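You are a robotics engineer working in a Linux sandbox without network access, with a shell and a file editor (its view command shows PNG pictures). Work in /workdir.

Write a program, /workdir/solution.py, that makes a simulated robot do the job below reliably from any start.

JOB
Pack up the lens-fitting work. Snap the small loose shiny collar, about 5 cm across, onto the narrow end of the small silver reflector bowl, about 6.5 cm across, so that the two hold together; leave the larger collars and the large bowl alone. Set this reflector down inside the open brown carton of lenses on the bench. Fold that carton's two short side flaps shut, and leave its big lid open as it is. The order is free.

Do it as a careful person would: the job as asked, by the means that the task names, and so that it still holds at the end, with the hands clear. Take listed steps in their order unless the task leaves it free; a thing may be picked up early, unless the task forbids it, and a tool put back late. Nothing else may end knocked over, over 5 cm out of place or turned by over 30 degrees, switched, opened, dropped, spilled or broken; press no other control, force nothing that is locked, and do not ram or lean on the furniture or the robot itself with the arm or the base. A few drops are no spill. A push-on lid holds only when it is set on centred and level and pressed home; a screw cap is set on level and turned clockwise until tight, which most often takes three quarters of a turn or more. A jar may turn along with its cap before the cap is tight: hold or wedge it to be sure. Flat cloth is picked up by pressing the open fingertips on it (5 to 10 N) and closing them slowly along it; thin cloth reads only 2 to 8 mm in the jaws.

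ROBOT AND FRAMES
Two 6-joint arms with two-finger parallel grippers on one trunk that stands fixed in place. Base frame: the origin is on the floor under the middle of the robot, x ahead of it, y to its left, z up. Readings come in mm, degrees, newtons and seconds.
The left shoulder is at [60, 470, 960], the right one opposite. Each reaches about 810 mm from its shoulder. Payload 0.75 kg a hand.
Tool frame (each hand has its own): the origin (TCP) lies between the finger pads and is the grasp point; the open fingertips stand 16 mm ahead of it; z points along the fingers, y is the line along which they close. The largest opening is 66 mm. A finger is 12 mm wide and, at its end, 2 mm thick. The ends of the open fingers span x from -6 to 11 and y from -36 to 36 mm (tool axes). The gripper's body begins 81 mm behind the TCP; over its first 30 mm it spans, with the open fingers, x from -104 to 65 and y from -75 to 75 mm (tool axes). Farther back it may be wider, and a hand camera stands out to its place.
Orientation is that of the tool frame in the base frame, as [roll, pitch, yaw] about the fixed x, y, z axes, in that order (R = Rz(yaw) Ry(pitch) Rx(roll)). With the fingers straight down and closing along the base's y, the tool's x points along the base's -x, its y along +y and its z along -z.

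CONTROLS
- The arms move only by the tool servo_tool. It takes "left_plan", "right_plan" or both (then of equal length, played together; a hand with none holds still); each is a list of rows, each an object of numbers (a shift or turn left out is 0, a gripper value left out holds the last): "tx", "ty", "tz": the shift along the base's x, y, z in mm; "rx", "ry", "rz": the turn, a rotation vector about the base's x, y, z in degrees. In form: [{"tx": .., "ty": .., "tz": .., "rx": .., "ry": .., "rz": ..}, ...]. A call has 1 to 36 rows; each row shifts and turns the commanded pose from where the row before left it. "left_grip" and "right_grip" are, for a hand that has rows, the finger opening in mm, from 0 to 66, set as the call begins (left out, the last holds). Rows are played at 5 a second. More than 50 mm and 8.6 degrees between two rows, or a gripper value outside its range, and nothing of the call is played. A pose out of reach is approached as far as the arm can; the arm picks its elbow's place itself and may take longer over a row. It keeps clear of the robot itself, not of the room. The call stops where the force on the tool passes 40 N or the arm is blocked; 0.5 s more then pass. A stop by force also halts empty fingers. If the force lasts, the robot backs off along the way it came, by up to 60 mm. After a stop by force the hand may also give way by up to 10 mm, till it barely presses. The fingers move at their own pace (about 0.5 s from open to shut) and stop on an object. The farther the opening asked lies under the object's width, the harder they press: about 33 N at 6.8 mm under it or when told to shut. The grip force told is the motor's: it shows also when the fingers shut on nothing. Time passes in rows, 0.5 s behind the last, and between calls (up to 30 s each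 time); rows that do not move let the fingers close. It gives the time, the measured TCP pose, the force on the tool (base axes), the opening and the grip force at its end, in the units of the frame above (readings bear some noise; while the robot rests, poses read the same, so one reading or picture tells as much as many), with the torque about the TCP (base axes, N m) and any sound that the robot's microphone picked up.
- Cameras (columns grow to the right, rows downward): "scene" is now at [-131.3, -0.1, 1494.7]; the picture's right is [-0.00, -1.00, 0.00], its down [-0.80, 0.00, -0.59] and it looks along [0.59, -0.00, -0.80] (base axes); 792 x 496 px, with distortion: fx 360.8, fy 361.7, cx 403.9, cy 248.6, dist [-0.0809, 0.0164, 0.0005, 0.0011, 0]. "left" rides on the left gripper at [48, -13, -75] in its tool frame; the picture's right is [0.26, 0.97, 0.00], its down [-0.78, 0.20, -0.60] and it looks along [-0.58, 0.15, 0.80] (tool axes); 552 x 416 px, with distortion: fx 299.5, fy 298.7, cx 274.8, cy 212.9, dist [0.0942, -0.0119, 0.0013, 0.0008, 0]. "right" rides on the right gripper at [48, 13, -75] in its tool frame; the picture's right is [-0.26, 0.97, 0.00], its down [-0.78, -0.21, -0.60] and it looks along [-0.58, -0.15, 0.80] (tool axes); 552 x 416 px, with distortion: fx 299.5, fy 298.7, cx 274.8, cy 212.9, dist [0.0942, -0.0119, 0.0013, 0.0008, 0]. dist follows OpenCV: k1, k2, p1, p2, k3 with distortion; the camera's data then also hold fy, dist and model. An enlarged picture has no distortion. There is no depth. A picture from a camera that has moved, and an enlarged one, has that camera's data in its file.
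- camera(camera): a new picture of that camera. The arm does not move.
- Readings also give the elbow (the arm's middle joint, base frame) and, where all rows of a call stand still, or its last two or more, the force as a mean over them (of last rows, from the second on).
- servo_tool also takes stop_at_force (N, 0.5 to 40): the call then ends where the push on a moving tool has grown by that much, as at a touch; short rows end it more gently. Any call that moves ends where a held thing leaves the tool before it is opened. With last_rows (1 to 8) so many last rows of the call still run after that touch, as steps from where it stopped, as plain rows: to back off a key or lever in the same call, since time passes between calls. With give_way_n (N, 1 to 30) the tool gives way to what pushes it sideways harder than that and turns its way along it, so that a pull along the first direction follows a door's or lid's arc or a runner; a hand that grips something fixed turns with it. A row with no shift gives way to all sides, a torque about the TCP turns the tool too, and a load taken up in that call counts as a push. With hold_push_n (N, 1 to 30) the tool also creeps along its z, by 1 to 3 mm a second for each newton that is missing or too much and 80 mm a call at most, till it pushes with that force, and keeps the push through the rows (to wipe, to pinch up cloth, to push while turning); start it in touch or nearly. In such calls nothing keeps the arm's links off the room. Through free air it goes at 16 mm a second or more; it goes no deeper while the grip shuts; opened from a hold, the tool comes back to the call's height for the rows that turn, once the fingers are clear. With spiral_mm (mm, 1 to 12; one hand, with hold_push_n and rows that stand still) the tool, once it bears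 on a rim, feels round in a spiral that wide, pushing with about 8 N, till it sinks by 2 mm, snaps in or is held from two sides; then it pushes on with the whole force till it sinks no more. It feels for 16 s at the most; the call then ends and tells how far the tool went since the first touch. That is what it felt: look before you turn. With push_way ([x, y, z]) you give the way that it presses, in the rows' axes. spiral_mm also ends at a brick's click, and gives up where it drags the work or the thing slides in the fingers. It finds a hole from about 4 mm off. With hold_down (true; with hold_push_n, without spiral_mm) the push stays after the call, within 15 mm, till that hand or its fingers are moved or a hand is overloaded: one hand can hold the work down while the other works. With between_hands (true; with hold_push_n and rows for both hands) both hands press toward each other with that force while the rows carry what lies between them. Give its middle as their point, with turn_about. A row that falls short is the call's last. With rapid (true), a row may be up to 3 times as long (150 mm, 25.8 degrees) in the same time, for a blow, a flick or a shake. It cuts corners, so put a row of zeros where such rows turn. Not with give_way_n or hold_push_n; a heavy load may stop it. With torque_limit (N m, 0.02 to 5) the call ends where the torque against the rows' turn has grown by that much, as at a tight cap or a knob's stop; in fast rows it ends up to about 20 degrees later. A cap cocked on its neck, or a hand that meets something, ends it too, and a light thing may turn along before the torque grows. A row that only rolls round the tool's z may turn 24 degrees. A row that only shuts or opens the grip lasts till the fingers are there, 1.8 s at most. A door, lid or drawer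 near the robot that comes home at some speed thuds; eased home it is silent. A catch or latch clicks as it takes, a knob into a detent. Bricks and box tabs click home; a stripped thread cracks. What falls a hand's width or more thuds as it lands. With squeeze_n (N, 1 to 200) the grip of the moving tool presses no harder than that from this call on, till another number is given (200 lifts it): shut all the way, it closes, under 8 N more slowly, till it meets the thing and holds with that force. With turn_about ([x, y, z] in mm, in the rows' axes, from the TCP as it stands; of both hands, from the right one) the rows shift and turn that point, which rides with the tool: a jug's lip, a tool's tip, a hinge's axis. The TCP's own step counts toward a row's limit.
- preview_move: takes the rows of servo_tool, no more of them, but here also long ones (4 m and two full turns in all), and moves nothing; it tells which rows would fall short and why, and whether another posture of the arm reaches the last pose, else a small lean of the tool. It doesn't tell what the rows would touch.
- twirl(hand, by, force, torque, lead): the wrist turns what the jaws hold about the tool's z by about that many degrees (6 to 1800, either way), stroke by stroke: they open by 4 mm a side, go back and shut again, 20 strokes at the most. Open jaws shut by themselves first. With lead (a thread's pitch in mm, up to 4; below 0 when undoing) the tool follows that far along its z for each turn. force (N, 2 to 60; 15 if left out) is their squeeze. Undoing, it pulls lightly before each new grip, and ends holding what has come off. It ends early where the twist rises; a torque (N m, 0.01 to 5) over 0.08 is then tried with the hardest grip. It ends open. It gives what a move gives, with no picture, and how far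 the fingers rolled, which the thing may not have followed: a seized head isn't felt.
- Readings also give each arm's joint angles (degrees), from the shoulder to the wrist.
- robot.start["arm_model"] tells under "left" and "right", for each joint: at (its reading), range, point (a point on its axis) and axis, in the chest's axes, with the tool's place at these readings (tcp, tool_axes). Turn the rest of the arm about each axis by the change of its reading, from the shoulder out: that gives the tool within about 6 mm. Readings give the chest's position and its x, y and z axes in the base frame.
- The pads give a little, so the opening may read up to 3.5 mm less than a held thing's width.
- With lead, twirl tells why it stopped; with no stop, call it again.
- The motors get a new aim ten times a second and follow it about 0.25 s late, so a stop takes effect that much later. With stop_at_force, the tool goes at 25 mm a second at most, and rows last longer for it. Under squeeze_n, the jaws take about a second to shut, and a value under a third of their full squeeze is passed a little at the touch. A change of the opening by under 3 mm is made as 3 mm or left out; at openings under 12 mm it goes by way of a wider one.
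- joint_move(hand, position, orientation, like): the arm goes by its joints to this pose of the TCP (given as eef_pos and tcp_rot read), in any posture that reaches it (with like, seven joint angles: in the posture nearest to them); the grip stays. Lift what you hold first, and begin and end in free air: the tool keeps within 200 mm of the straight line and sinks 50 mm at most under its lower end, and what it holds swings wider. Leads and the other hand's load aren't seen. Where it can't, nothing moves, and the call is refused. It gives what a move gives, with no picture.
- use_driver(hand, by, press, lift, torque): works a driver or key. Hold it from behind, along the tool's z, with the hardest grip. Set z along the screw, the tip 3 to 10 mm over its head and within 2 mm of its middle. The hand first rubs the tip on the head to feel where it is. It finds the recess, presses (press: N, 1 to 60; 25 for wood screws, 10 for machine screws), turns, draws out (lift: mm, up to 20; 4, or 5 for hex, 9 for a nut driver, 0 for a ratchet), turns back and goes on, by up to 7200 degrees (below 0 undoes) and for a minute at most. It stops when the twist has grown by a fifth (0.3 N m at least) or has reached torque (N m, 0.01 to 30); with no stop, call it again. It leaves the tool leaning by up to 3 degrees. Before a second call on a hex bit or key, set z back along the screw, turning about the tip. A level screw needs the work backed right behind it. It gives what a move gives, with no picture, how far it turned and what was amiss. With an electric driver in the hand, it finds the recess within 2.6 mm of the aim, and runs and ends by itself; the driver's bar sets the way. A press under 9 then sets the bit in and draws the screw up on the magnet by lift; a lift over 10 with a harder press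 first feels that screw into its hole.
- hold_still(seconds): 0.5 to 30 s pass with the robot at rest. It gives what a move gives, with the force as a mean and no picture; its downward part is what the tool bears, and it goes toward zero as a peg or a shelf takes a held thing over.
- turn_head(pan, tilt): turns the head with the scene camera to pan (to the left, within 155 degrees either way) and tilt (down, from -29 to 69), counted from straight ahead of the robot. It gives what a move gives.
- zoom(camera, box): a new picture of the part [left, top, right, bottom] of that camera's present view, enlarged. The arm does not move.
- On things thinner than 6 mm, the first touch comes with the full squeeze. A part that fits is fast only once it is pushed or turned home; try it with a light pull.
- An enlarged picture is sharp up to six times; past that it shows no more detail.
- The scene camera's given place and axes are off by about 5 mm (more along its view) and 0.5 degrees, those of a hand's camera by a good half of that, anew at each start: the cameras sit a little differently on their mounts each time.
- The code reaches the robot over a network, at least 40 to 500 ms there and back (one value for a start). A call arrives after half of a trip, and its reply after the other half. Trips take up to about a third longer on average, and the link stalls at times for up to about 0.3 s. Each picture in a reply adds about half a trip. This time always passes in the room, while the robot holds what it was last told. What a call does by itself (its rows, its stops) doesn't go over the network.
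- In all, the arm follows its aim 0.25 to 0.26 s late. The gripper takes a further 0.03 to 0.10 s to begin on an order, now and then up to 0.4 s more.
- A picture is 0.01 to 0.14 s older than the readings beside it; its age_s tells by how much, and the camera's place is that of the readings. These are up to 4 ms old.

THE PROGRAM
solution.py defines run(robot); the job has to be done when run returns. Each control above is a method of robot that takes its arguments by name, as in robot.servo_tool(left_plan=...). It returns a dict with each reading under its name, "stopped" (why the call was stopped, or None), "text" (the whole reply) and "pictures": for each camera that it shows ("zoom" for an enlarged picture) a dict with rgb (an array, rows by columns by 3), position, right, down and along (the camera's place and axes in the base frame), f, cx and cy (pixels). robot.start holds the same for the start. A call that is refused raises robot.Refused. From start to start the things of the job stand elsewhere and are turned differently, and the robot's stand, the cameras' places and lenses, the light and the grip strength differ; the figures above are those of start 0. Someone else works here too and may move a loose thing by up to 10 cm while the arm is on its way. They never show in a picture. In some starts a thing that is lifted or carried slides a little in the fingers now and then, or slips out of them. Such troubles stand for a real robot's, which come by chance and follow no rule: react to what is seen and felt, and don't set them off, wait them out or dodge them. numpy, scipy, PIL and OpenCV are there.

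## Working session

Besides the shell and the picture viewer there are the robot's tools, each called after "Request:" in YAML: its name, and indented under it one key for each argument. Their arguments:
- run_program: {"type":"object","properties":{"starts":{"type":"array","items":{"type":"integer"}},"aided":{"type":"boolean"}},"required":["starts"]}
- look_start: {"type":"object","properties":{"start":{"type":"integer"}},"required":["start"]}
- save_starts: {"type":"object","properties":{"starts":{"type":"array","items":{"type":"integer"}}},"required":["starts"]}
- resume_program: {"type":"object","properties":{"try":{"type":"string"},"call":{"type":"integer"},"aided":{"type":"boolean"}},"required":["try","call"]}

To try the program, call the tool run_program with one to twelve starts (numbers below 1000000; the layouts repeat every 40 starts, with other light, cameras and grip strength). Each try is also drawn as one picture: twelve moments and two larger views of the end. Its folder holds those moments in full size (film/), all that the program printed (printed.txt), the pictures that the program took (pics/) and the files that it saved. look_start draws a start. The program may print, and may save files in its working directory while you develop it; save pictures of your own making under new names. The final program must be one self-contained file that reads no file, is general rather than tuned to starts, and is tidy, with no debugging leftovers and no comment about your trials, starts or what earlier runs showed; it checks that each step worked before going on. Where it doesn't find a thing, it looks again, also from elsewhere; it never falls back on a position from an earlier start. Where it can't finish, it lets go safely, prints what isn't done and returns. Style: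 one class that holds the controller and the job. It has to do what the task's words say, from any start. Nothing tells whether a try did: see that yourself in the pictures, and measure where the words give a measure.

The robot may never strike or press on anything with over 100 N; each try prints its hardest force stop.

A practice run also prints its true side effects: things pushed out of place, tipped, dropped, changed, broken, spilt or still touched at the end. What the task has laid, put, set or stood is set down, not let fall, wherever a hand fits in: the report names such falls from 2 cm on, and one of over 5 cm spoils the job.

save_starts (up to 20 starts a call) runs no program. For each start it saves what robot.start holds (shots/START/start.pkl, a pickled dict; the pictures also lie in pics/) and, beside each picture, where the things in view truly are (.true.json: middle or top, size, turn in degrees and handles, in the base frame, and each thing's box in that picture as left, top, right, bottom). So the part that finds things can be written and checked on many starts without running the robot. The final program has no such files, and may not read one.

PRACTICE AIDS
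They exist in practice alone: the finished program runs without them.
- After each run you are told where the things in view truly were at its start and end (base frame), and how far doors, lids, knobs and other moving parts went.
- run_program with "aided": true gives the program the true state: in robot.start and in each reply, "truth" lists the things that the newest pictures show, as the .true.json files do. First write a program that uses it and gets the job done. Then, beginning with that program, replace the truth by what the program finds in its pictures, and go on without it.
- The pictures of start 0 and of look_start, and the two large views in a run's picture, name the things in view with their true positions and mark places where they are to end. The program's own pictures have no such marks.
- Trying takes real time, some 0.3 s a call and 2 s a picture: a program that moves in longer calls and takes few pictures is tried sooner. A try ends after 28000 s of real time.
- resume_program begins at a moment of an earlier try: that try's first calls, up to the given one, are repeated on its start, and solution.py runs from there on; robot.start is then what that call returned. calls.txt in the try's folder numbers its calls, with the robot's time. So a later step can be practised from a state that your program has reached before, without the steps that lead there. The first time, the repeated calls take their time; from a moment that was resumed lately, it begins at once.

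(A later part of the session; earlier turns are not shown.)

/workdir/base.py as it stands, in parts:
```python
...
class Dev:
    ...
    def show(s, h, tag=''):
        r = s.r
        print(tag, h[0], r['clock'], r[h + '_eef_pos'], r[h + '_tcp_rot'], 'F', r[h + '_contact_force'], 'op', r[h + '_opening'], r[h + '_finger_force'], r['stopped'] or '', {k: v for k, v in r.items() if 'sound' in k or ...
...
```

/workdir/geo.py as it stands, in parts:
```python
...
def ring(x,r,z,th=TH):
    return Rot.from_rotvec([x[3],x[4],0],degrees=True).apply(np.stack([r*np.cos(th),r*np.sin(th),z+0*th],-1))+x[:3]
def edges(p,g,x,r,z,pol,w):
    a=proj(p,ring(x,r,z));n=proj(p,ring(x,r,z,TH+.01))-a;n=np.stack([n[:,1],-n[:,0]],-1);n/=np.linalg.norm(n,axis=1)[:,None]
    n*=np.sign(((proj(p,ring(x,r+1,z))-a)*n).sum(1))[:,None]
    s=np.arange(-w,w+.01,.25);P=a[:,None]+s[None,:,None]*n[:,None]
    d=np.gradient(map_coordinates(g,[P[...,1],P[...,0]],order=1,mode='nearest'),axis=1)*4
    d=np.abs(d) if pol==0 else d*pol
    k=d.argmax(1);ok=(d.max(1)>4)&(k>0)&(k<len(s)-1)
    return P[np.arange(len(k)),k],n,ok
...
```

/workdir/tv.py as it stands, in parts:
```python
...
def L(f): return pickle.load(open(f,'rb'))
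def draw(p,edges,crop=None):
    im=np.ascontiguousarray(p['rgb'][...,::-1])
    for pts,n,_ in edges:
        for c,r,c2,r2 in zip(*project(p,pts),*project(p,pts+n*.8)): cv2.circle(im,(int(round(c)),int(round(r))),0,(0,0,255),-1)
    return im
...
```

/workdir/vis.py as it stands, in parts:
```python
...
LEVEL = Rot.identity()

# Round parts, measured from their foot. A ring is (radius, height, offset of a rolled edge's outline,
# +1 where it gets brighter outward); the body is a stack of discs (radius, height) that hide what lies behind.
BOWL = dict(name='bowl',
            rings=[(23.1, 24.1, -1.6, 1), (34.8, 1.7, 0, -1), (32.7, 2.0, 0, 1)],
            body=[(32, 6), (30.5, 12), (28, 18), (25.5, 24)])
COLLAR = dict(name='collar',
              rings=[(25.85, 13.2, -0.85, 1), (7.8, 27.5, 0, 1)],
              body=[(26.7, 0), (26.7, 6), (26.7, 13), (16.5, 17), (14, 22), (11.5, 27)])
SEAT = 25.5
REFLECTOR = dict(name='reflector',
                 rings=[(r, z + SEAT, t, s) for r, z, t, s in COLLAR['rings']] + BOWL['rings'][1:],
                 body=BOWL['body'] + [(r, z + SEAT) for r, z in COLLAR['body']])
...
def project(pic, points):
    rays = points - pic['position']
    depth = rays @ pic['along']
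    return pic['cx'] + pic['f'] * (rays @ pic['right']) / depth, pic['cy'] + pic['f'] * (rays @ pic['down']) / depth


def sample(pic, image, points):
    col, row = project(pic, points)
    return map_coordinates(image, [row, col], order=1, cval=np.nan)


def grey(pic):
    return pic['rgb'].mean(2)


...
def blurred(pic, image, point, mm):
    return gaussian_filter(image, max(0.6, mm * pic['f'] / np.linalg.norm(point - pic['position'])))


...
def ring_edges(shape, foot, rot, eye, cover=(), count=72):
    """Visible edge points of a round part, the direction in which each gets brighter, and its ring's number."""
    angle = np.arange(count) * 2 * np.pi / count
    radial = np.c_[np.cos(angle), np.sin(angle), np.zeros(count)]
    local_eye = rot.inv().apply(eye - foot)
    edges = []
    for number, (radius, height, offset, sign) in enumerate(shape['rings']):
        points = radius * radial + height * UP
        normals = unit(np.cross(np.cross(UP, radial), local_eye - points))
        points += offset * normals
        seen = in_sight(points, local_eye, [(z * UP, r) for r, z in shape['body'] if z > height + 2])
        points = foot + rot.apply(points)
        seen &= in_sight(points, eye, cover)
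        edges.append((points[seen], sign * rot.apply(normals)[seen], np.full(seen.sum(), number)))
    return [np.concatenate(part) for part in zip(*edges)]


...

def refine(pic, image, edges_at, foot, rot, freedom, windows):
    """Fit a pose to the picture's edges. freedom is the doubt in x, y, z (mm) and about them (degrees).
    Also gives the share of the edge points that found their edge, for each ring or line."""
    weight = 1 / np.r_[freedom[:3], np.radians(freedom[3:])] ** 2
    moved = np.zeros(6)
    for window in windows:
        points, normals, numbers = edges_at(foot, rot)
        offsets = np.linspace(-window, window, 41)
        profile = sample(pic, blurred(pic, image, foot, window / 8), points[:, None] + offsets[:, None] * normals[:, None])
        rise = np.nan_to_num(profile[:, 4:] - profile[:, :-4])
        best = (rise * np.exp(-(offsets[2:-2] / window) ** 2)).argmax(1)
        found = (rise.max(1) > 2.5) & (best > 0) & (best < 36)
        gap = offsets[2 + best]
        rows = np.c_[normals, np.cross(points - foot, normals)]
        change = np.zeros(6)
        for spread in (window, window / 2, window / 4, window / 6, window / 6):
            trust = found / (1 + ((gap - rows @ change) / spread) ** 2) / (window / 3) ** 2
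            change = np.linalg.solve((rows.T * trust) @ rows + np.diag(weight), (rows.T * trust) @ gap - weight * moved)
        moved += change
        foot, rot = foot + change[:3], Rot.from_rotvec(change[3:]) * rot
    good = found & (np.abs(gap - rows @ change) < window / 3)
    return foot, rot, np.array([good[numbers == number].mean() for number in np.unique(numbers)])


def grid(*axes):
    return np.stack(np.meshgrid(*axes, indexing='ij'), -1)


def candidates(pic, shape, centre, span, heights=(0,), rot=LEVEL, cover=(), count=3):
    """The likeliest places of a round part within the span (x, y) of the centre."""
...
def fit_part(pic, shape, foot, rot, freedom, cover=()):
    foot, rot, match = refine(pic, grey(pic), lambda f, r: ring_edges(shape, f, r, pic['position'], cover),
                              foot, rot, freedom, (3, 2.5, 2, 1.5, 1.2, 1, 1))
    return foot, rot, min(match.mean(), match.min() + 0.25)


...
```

```bash
cd /workdir && cat dev.py && ls runs && cat runs/015_start0/printed.txt | head -100
```

```text
import pickle
class Spy:
    """dev only: remembers truth, saves pictures"""
    def __init__(s, robot):
        s._r = robot; s.start = robot.start; s.Refused = robot.Refused; s.truth = {}; s.n = 0; s.last = {}; s.note(robot.start)
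    def note(s, r):
        for t in r.get('truth', []):
            if 'top' in t or t['name'] in ('lens', 'tissue paper'): continue
            s.truth[t['name']] = t
        if 'left_eef_pos' in r: s.last = {k: v for k, v in r.items() if k not in ('pictures', 'text', 'truth')}
    def __getattr__(s, name):
        def call(**kw):
            r = getattr(s._r, name)(**kw); s.note(r); s.n += 1
            if r.get('stopped'): print('  #%d STOP' % s.n, r['stopped'][:90])
            if r.get('heard'): print('  #%d heard' % s.n, r['heard'])
            return r
        return call
    def save(s, p, name):
        p = dict(p); p['read'] = s.last; p['truth'] = dict(s.truth); pickle.dump(p, open(name + '.pkl', 'wb'))
    def tr(s, *names):
        return ' '.join('%s %s' % (n.split()[-1] if 'flap' not in n else n[0], [s.truth.get(n, {}).get(k) for k in (('now',) if 'flap' in n else ('centre', 'yaw', 'tilt'))]) for n in names)
def proj(p, X):
    d = np.array(X, float) - p['position']; z = d @ p['along']
    return np.stack([p['cx'] + p['f'] * (d @ p['right']) / z, p['cy'] + p['f'] * (d @ p['down']) / z], -1)
def zoom_at(robot, c, p, X, rad, name):
    u, v = proj(p, X); H, W = p['rgb'].shape[:2]
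    h = min(rad * p['f'] / ((np.array(X) - p['position']) @ p['along']), H / 2); w = h * W / H
    u = np.clip(u, w, W - w); v = np.clip(v, h, H - h)
    robot.save(robot.zoom(camera=c, box=[int(t) for t in (max(u - w, 0), max(v - h, 0), min(u + w, W), min(v + h, H))])['pictures']['zoom'], name)
np.set_printoptions(precision=1, suppress=True, linewidth=160)
class Traced(Packer):
    k = 0
    def note(s, tag, *a):
        if tag in ('look', 'held', 'steer'):
            hand, shape, pic, foot, lie, match = a
            if tag != 'steer': s.k += 1
            s.robot.save(dict(pic, fit=(foot, lie.as_rotvec(), match), shape=shape['name'], pose=(s.pose(hand)[0], s.pose(hand)[1].as_rotvec()), opening=s.state[hand + '_opening']), '%02d_%s_%s' % (s.k, tag, shape['name']))
            print('#%d' % s.robot.n, s.k, tag, shape['name'], foot, lie.as_rotvec(degrees=True)[:2], '%.2f' % match, '|', s.robot.tr('reflector ' + ('collar' if shape is COLLAR else 'bowl')))
        else: print('#%d' % s.robot.n, tag, *[round(x, 1) if isinstance(x, float) else x for x in a])
    def picture(s, name, centre, radius):
        pic = super().picture(name, centre, radius)
        if name == 'scene': s.robot.save(pic, 'h%03d_r%d' % (s.robot.n, radius))
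        return pic
def run(robot):
    robot = Spy(robot); P = Traced(robot)
    try: P.run()
    except Setback as e: print('SETBACK', e)
    print('head', P.head_shift, 'flaps', P.flaps, 'skew', [P.skew[h].as_rotvec(degrees=True) for h in SIDE], P.shift)
002_start1
004_start4
005_start4
006_start4
007_start4
008_start4
009_start4
009_start9
010_start4
011_start25
011_start38
011_start6
012_start4
013_start2
014_start0
015_start0
#16 1 look collar [461.7 261.5 762.1] [-0.4 -1.8] 0.57 | collar [[460.0, 260.0, 774.0], -90.0, 0]
#55 2 look bowl [621.3 201.5 758.2] [ 1.8 -0.4] 0.49 | bowl [[622.0, 203.0, 776.0], 97.0, 0]
#56 3 look bowl [621.4 201.4 758.4] [ 1.8 -0.1] 0.46 | bowl [[622.0, 203.0, 776.0], 97.0, 0]
SETBACK the bowl is not where it was seen
head [-14.1   1.2   0. ] flaps {1: 10.0, -1: 195.0} skew [array([ 0.4,  1.8, -0. ]), array([0., 0., 0.])] {'left': array([ 0. ,  0. , -2.6]), 'right': array([0., 0., 0.])}
```

```bash
cd /workdir && cat tv.py && ls runs/015_start0 runs/015_start0/film && cat runs/015_start0/calls.txt | cut -c1-200
```

```text
import pickle,sys,time,glob,cv2
from vis import *
np.set_printoptions(precision=1,suppress=True,linewidth=160)
def L(f): return pickle.load(open(f,'rb'))
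def draw(p,edges,crop=None):
    im=np.ascontiguousarray(p['rgb'][...,::-1])
    for pts,n,_ in edges:
        for c,r,c2,r2 in zip(*project(p,pts),*project(p,pts+n*.8)): cv2.circle(im,(int(round(c)),int(round(r))),0,(0,0,255),-1)
    return im
if __name__=='__main__':
    for f,fl in(('013_start2/carton0',(195,195)),('013_start2/carton1',(0,195)),('013_start2/carton2',(0,0)),('014_start0/carton0',(195,195)),('014_start0/scene0',(195,195))):
        p=L(f'runs/{f}.pkl');t=time.time();F,R,m=fit_carton(p,{1:fl[0],-1:fl[1]})
        print(f,F,R.as_euler('xyz',degrees=True)[2].round(1),m.round(2),flap_angle(p,(F,R),1),flap_angle(p,(F,R),-1),round(time.time()-t,1))
    p=L('runs/013_start2/bench.pkl')
    for sh in(BOWL,COLLAR):
        t=time.time()
        for c in candidates(p,sh,np.array([520,300,760.]),(200,260),count=4):
            F,R,m=fit_part(p,sh,c,LEVEL,(5,5,.01,.01,.01,.01));print(sh['name'],F,m.round(2),round(time.time()-t,1))
    fs=[(f,BOWL) for f in ['runs/013_start2/bhead.pkl']+sorted(glob.glob('runs/006_start4/bowl?.pkl')+glob.glob('runs/013_start2/b?.pkl'))]+[(f,COLLAR) for f in ['runs/013_start2/chead.pkl']+sorted(glob.glob('runs/005_start4/col?.pkl')+glob.glob('runs/013_start2/c?.pkl'))]
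    ims=[]
    for f,sh in fs:
        p=L(f);T=p['truth'].get('reflector '+sh['name']);X=np.r_[T['centre'][:2],760.];head='head' in f
        c=candidates(p,sh,X,(30,30),(0,) if head else(-10,0,10))[0]
        F,R,m=fit_part(p,sh,c,LEVEL,(10,10,.01,.01,.01,.01) if head else(10,10,15,6,6,.01))
        s=''
        if sh is BOWL: s='clip err %d'%((clip_heading(p,F,R)-T['yaw']+90)%180-90)
        if not head:
            r=p['read'];Rt=Rot.from_euler('xyz',r['left_tcp_rot'],degrees=True);e,mm=mount_error(p,np.array(r['left_eef_pos']),Rt);s+=' mount %s %.2f'%(Rt.inv().apply(e),mm)
        print(f[5:],F-X,R.as_rotvec(degrees=True)[:2],m.round(2),s)
        ims.append(cv2.resize(draw(p,[ring_edges(sh,F,R,p['position'])]),(552,416)))
    cv2.imwrite('v/a.png',np.vstack([np.hstack([ims[i] for i in r]) for r in((1,3,5),(10,12,14))]))
runs/015_start0:
01_look_collar.pkl
02_look_bowl.pkl
03_look_bowl.pkl
calls.txt
film
film.png
h006_r10.pkl
h007_r190.pkl
h008_r250.pkl
h009_r50.pkl
h020_r70.pkl
h021_r50.pkl
h045_r190.pkl
h046_r250.pkl
h047_r50.pkl
h048_r250.pkl
h049_r50.pkl
h050_r200.pkl
pics
printed.txt
solution.py

runs/015_start0/film:
00_0s.png
01_5s.png
02_18s.png
03_24s.png
04_29s.png
05_46s.png
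06_53s.png
07_64s.png
08_72s.png
09_77s.png
10_91s.png
11_95s.png
1 4.0 s servo_tool
2 5.1 s servo_tool
3 8.8 s servo_tool
4 10.1 s turn_head
5 10.2 s camera
6 10.5 s zoom
7 12.5 s zoom
8 13.0 s zoom
9 14.8 s zoom
10 18.2 s servo_tool
11 19.3 s servo_tool
12 21.6 s servo_tool
13 22.6 s servo_tool
14 23.7 s servo_tool
15 24.0 s zoom
16 24.3 s zoom
17 26.7 s servo_tool
18 28.8 s servo_tool
19 32.6 s servo_tool
20 32.8 s zoom
21 33.4 s zoom
22 39.7 s servo_tool
23 43.0 s servo_tool
24 44.1 s servo_tool
25 46.5 s servo_tool
26 47.7 s servo_tool
27 49.5 s servo_tool
28 51.2 s servo_tool
29 52.7 s servo_tool
30 54.2 s servo_tool
31 55.7 s servo_tool
32 57.2 s servo_tool
33 58.7 s servo_tool
34 60.2 s servo_tool
35 61.7 s servo_tool
36 63.0 s servo_tool
37 64.5 s servo_tool
38 65.5 s servo_tool
39 66.7 s servo_tool
40 67.7 s servo_tool
41 69.4 s servo_tool
42 71.9 s servo_tool
43 77.2 s servo_tool
44 78.4 s servo_tool
45 78.6 s zoom
46 79.2 s zoom
47 81.4 s zoom
48 81.7 s zoom
49 83.8 s zoom
50 84.2 s zoom
51 87.1 s servo_tool
52 91.4 s servo_tool
53 92.5 s servo_tool
54 93.7 s servo_tool
55 93.9 s zoom
56 94.4 s zoom
```

```bash
cd /workdir && cat > show.py <<'EOF'
# usage: show.py out cols files...   draws saved look/held/steer pictures with fitted rings
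import sys,pickle,cv2
from vis import *
SH={'bowl':BOWL,'collar':COLLAR,'reflector':REFLECTOR}
ims=[]
for f in sys.argv[3:]:
    p=pickle.load(open(f,'rb'));im=np.ascontiguousarray(p['rgb'][...,::-1]).copy()
    if 'fit' in p:
        F,R,m=p['fit'];pts,n,_=ring_edges(SH[p['shape']],F,Rot.from_rotvec(R),p['position'],count=48)
        for c,r in zip(*project(p,pts)): cv2.circle(im,(int(round(c)),int(round(r))),1,(0,0,255),-1)
        cv2.putText(im,'%.2f'%m,(5,40),0,.6,(0,255,0),2)
    im=cv2.resize(im,(552,int(552*im.shape[0]/im.shape[1])));im=np.pad(im,((0,416-im.shape[0]),(0,0),(0,0)))
    cv2.putText(im,f.split('/')[-1][:-4],(5,18),0,.6,(0,255,0),2);ims.append(im)
c=int(sys.argv[2]);ims+=[ims[0]*0]*(-len(ims)%c)
cv2.imwrite(sys.argv[1],np.vstack([np.hstack(ims[i:i+c]) for i in range(0,len(ims),c)]))
EOF
python3 show.py v/a.png 3 runs/015_start0/0[123]_look*.pkl runs/015_start0/h04[567]*.pkl
```

```text
Traceback (most recent call last):
  File "/workdir/show.py", line 12, in <module>
    im=cv2.resize(im,(552,int(552*im.shape[0]/im.shape[1])));im=np.pad(im,((0,416-im.shape[0]),(0,0),(0,0)))
                                                                ~~~~~~^^^^^^^^^^^^^^^^^^^^^^^^^^^^^^^^^^^^^^
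ValueError: index can't contain negative values
```

View /workdir/v/a.png

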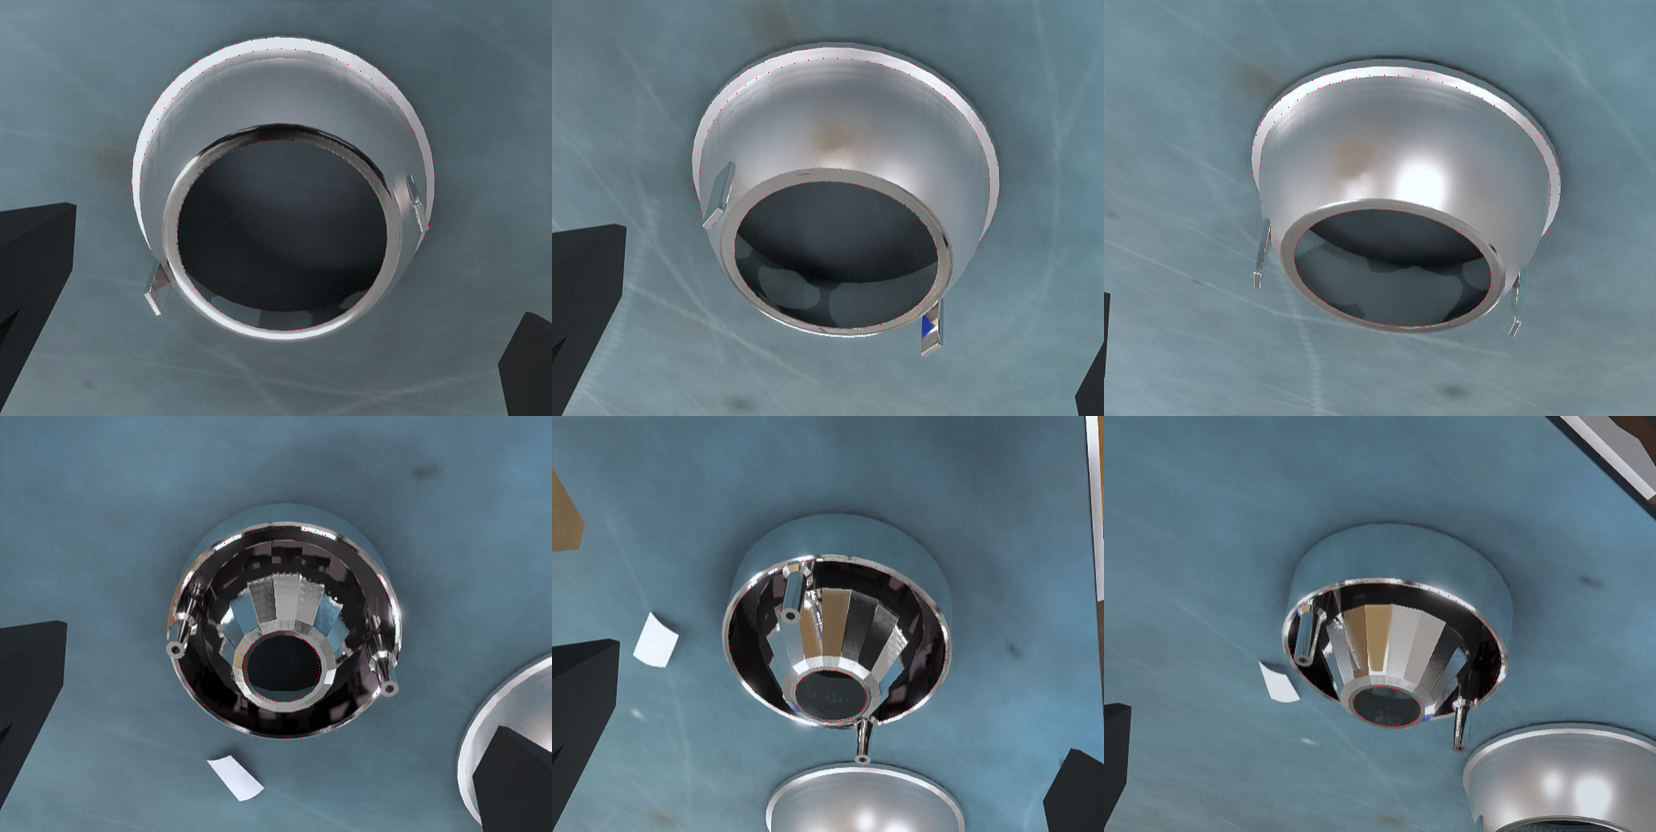

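```bash
cd /workdir && sed -i 's/im=cv2.resize(im,(552,int(552\*im.shape\[0\]\/im.shape\[1\])));im=np.pad(im,((0,416-im.shape\[0\]),(0,0),(0,0)))/k=min(552\/im.shape[1],416\/im.shape[0]);im=cv2.resize(im,None,fx=k,fy=k,interpolation=cv2.INTER_AREA)[:416,:552];im=np.pad(im,((0,416-im.shape[0]),(0,552-im.shape[1]),(0,0)))/' show.py && python3 show.py v/a.png 3 runs/015_start0/0[123]_look*.pkl runs/015_start0/h04[567]*.pkl
```

```text
(no output)
```

View /workdir/v/a.png

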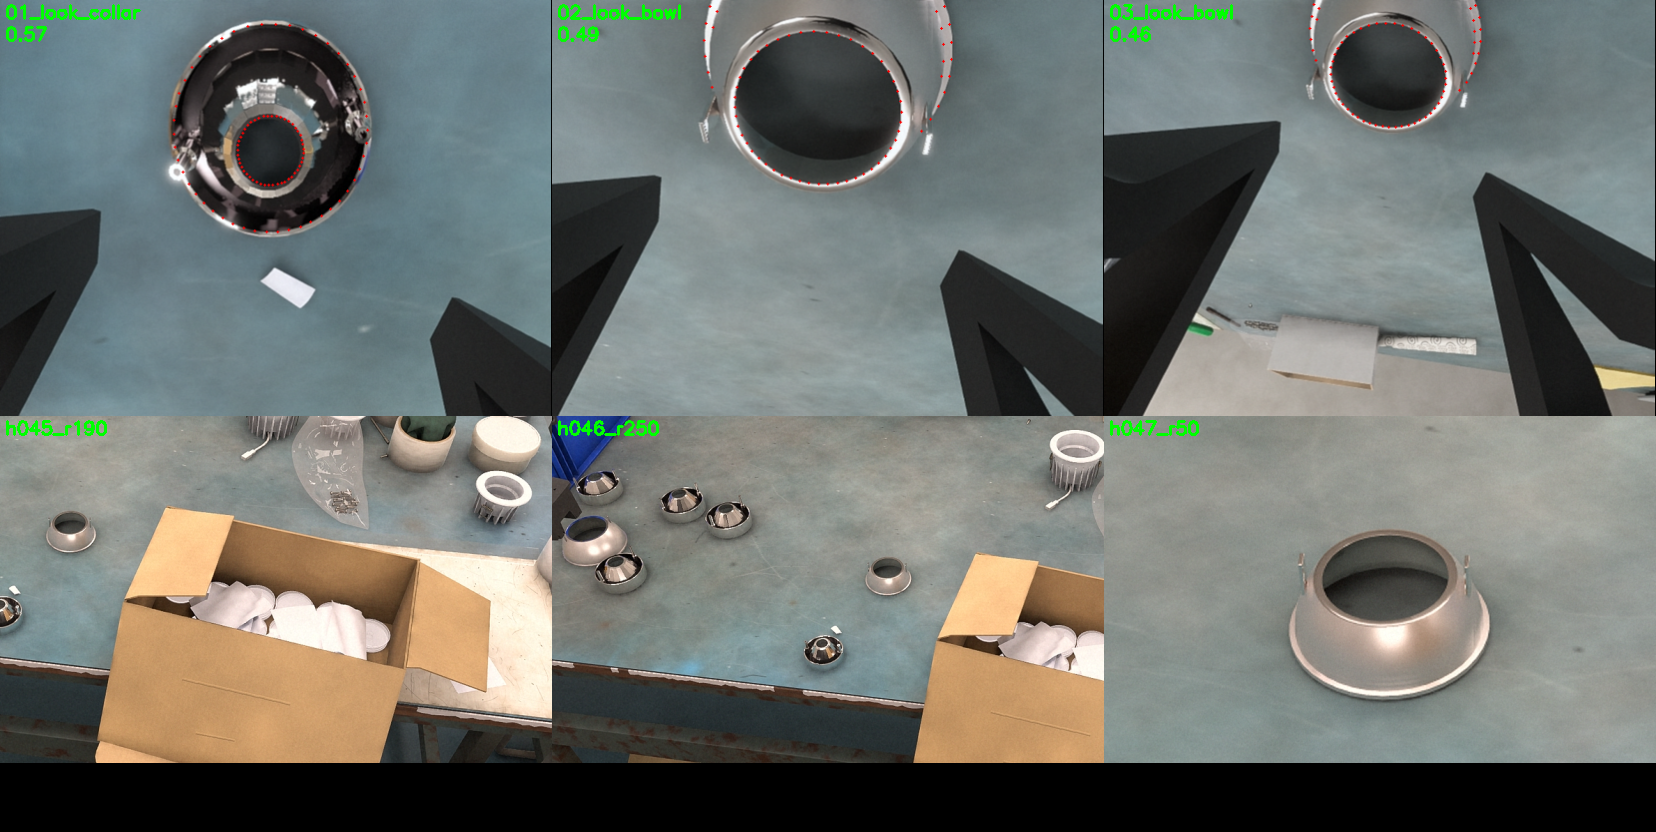

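```bash
cd /workdir && cat > t1.py <<'EOF'
from tv import *
p=L('runs/015_start0/01_look_collar.pkl');F,R,m=p['fit'];R=Rot.from_rotvec(R)
print(refine(p,grey(p),lambda f,r:ring_edges(COLLAR,f,r,p['position']),F,R,(10,10,15,6,6,.01),(1.5,1,1))[2])
im=cv2.resize(p['rgb'][...,::-1],None,fx=4,fy=4,interpolation=cv2.INTER_CUBIC)
pts,n,_=ring_edges(COLLAR,F,R,p['position'])
for c,r in zip(*project(p,pts)): cv2.circle(im,(int(round(c*4+1.5)),int(round(r*4+1.5))),2,(0,0,255),-1)
cv2.imwrite('v/a.png',im[40:1000,620:1560]);print(p['rgb'].shape,p['f'])
EOF
python3 t1.py
```

```text
[0.7 0.5]
(417, 552, 3) 533.1
```

View /workdir/v/a.png

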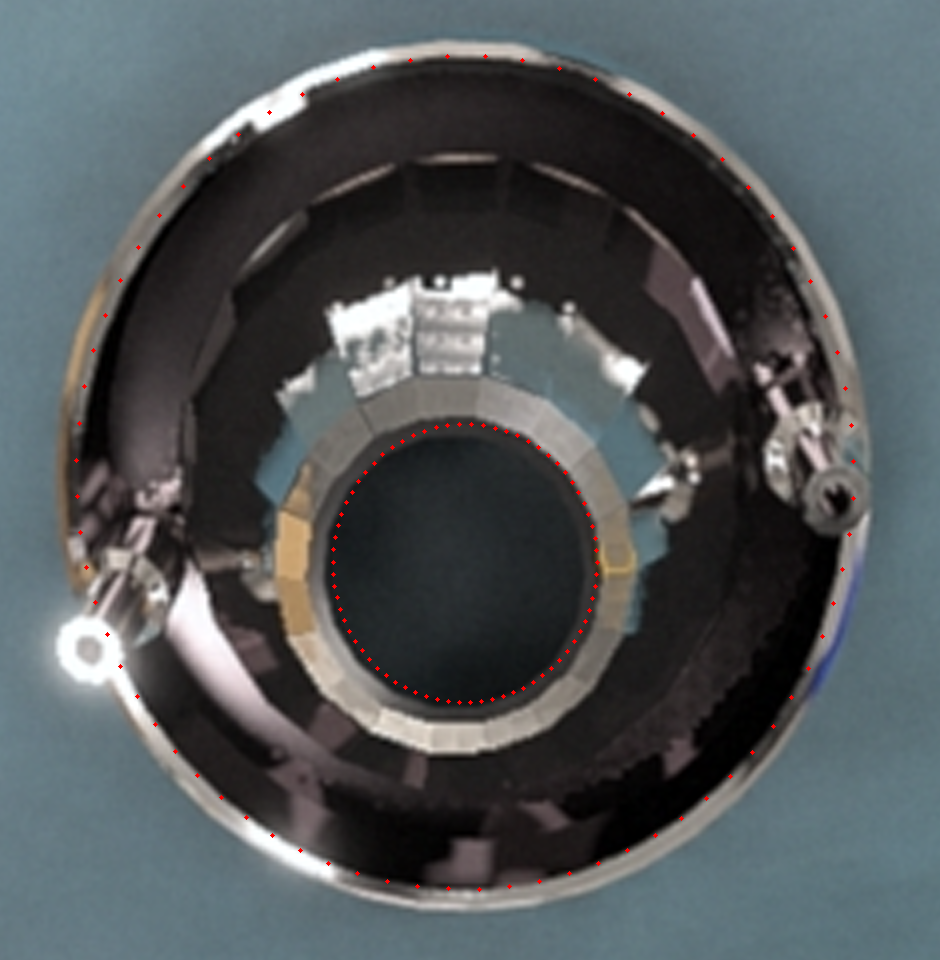

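```bash
cd /workdir && python3 - <<'EOF'
import re
s=open('vis.py').read()
old=s[s.index('def refine('):s.index('def grid(')]
new='''def refine(pic, image, edges_at, foot, rot, freedom, windows, give=None):
    """Fit a pose to the picture's edges. freedom is the doubt in x, y, z (mm) and about them (degrees), give the
    doubt in each ring's radius. Also tells, for each ring or line, the share of its points that found their edge."""
    give = [] if give is None else give
    weight = 1 / np.r_[freedom[:3], np.radians(freedom[3:]), give] ** 2
    moved = np.zeros(len(weight))
    for window in windows:
        points, normals, numbers = edges_at(foot, rot)
        member = (numbers[:, None] == np.arange(len(give))).astype(float)
        points = points + (member @ moved[6:])[:, None] * normals
        offsets = np.linspace(-window, window, 41)
        profile = sample(pic, blurred(pic, image, foot, window / 8), points[:, None] + offsets[:, None] * normals[:, None])
        rise = np.nan_to_num(profile[:, 4:] - profile[:, :-4])
        best = (rise * np.exp(-(offsets[2:-2] / window) ** 2)).argmax(1)
        found = (rise.max(1) > 2.5) & (best > 0) & (best < 36)
        gap = offsets[2 + best]
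        rows = np.c_[normals, np.cross(points - foot, normals), member]
        change = np.zeros(len(weight))
        for spread in (window, window / 2, window / 4, window / 6, window / 6):
            trust = found / (1 + ((gap - rows @ change) / spread) ** 2) / (window / 3) ** 2
            change = np.linalg.solve((rows.T * trust) @ rows + np.diag(weight), (rows.T * trust) @ gap - weight * moved)
        moved += change
        foot, rot = foot + change[:3], Rot.from_rotvec(change[3:6]) * rot
    good = found & (np.abs(gap - rows @ change) < window / 3)
    shown = np.isfinite(profile).all(1)
    return foot, rot, np.array([good[own].sum() / max(shown[own].sum(), 0.6 * own.sum())
                                for own in numbers == np.unique(numbers)[:, None]])


'''
s=s.replace(old,new)
s=s.replace('''# Round parts, measured from their foot. A ring is (radius, height, offset of a rolled edge's outline,
# +1 where it gets brighter outward); the body is a stack of discs (radius, height) that hide what lies behind.''','''# Round parts, measured from their foot. A ring is (radius, height, offset of a rolled edge's outline, +1 where it
# gets brighter outward, doubt in the radius); the body is a stack of discs (radius, height) that hide what lies behind.''')
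s=s.replace("rings=[(23.1, 24.1, -1.6, 1), (34.8, 1.7, 0, -1), (32.7, 2.0, 0, 1)]","rings=[(23.1, 24.1, -1.6, 1, 0.01), (34.8, 1.7, 0, -1, 0.01), (32.7, 2.0, 0, 1, 0.01)]")
s=s.replace("rings=[(25.85, 13.2, -0.85, 1), (7.8, 27.5, 0, 1)]","rings=[(25.85, 13.2, -0.85, 1, 0.01), (8.2, 27.5, 0, 1, 0.6)]")
s=s.replace("rings=[(r, z + SEAT, t, s) for r, z, t, s in COLLAR['rings']]","rings=[(r, z + SEAT, *rest) for r, z, *rest in COLLAR['rings']]")
s=s.replace("for number, (radius, height, offset, sign) in enumerate","for number, (radius, height, offset, sign, _) in enumerate")
s=s.replace("foot, rot, freedom, (3, 2.5, 2, 1.5, 1.2, 1, 1))","foot, rot, freedom, (3, 2.5, 2, 1.5, 1.2, 1, 1), [ring[4] for ring in shape['rings']])")
open('vis.py','w').write(s)
EOF
python3 tv.py | tail -20; python3 - <<'EOF'
import sys; sys.path.insert(0,'/workdir')
import os; os.chdir('/workdir')
from tv import *
for f,sh in(('01_look_collar',COLLAR),('02_look_bowl',BOWL)):
    p=L(f'runs/015_start0/{f}.pkl');F,R,m=p['fit']
    F,R,m=fit_part(p,sh,F,LEVEL,(10,10,15,6,6,.01));print(F,R.as_rotvec(degrees=True),m)
EOF
```

```text
collar [568.5 156.1 760. ] 0.32 1.7
collar [386.3 196.1 760. ] 0.31 1.9
013_start2/bhead.pkl [ -4.7 -12.1   0. ] [-0. -0.] 0.92 clip err -1
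006_start4/bowl0.pkl [3.7 2.1 1.7] [-0.2  0. ] 0.9 clip err 3 mount [-3.5  1.7 -1. ] 0.95
006_start4/bowl1.pkl [1.7 3.  1.1] [0.6 0.6] 0.88 clip err 2 mount [-3.6  1.2 -3. ] 0.32
006_start4/bowl2.pkl [-0.1  7.1  2.9] [ 1.1 -1. ] 0.99 clip err 3 mount [-3.6  1.2 -0.8] 0.80
006_start4/bowl3.pkl [ 3.3 -5.7  5.1] [-3.4  0.8] 0.96 clip err 2 mount [-3.2  0.9 -1.6] 0.69
006_start4/bowl4.pkl [4.1 8.7 3.5] [ 0.  -2.4] 0.98 clip err -75 mount [-3.4  1.7 -1.3] 0.30
013_start2/b0.pkl [ 5.7 -3.   1.4] [ 1.8 -2.8] 0.93 clip err -7 mount [-0.8 -0.6  0.6] 0.99
013_start2/b1.pkl [ 3.5 -4.2  0.4] [ 2.  -2.4] 0.91 clip err -4 mount [-0.8 -0.9  1. ] 0.99
013_start2/b2.pkl [-0.2 -3.1  0.1] [ 1.1 -6. ] 0.84 clip err 3 mount [-1.3 -0.8  0.9] 1.00
013_start2/chead.pkl [ -5.5 -10.1   0. ] [ 0. -0.] 0.78 
005_start4/col5.pkl [3.8 3.2 3.4] [ 2.6 -2.1] 0.73  mount [-3.8  1.6 -0.5] 1.01
005_start4/col6.pkl [-4.   4.6 -9.6] [ 2.8 10.9] 0.72  mount [-3.7  1.6 -1.6] 0.99
005_start4/col7.pkl [0.1 7.3 3.6] [ 1.6 -1.1] 0.9  mount [-3.6  1.3 -0.5] 0.98
005_start4/col8.pkl [ 3.3 -6.1  5. ] [-3.9  0.7] 0.87  mount [-2.9  0.9 -0.8] 0.80
005_start4/col9.pkl [5.2 8.6 4. ] [-0.2 -2.9] 0.78  mount [-2.8  2.  -2.9] 0.46
013_start2/c0.pkl [ 6.3 -0.2  1.6] [ 1.6 -2.2] 0.9  mount [-0.7 -0.9  0.7] 0.99
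013_start2/c1.pkl [ 3.4 -1.7  1.4] [-0.1 -1.3] 0.83  mount [-0.7 -0.8  0.7] 0.99
013_start2/c2.pkl [-1.3 -1.4 -0.3] [ 1.1 -3.7] 0.92  mount [-1.1 -0.9  0.3] 1.00
[461.5 261.8 762.4] [ 1.9 -1.  -0. ] 0.7569444444444444
[621.3 201.5 758.2] [ 1.8 -0.4  0. ] 0.6421568627450981
```

```bash
cd /workdir && cat > t1.py <<'EOF'
from tv import *
p=L('runs/005_start4/col6.pkl');T=p['truth']['reflector collar'];X=np.r_[T['centre'][:2],760.]
ims=[]
for c in candidates(p,COLLAR,X,(30,30),(-10,0,10)):
    F,R,m=fit_part(p,COLLAR,c,LEVEL,(10,10,15,6,6,.01));print(c-X,F-X,R.as_rotvec(degrees=True),m)
    ims.append(draw(p,[ring_edges(COLLAR,F,R,p['position'])]))
cv2.imwrite('v/a.png',np.hstack(ims))
EOF
python3 t1.py
```

```text
[  0.    4.5 -10. ] [-4.   4.6 -9.6] [ 2.8 10.9 -0.2] 0.7222222222222222
[-21.   6. -10.] [-13.9   4.4   2.5] [ 0.3 -7.9  0.1] 0.20833333333333331
[16.5 16.5 10. ] [15.  13.9  5.7] [-5.7 -0.8 -0.2] 0.25
```

View /workdir/v/a.png

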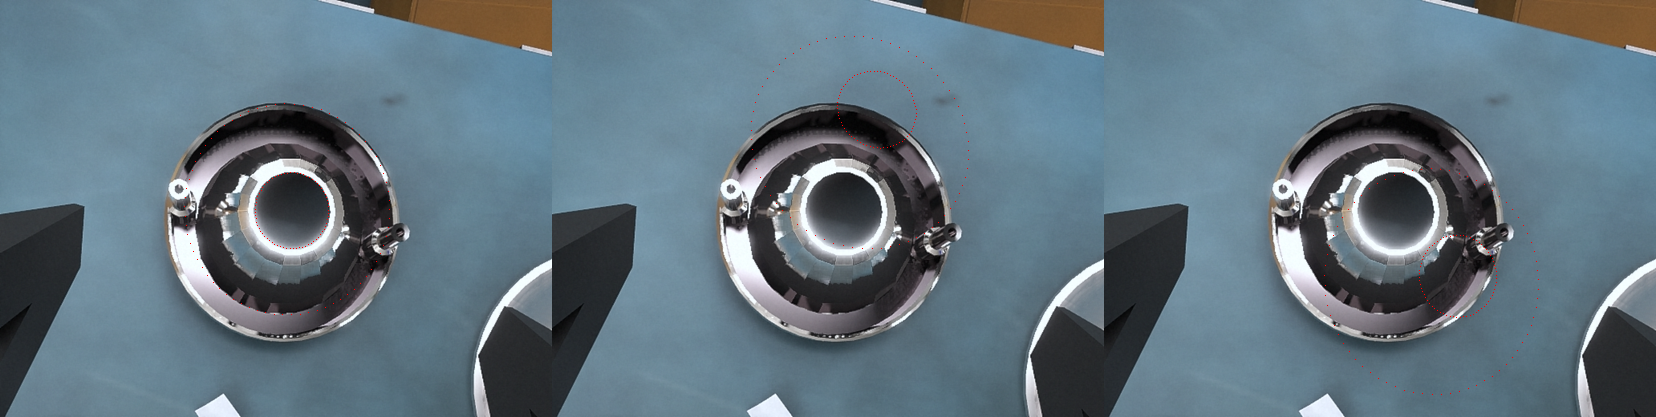

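```bash
cd /workdir && ls runs/012_start4/*.pkl runs/008_start4/*.pkl runs/007_start4/*.pkl | xargs -n1 basename | tr '\n' ' '; python3 show.py v/a.png 3 $(ls runs/012_start4/*.pkl | head -6)
```

```text
a.pkl b.pkl c.pkl d.pkl e.pkl f.pkl g.pkl h.pkl i.pkl a.pkl as.pkl b.pkl bs.pkl c15.pkl c15s.pkl c25.pkl c25s.pkl c8.pkl c8s.pkl d.pkl ds.pkl a.pkl as.pkl b0.pkl b0s.pkl b2.pkl b2s.pkl b4.pkl b4s.pkl d.pkl ds.pkl 
```

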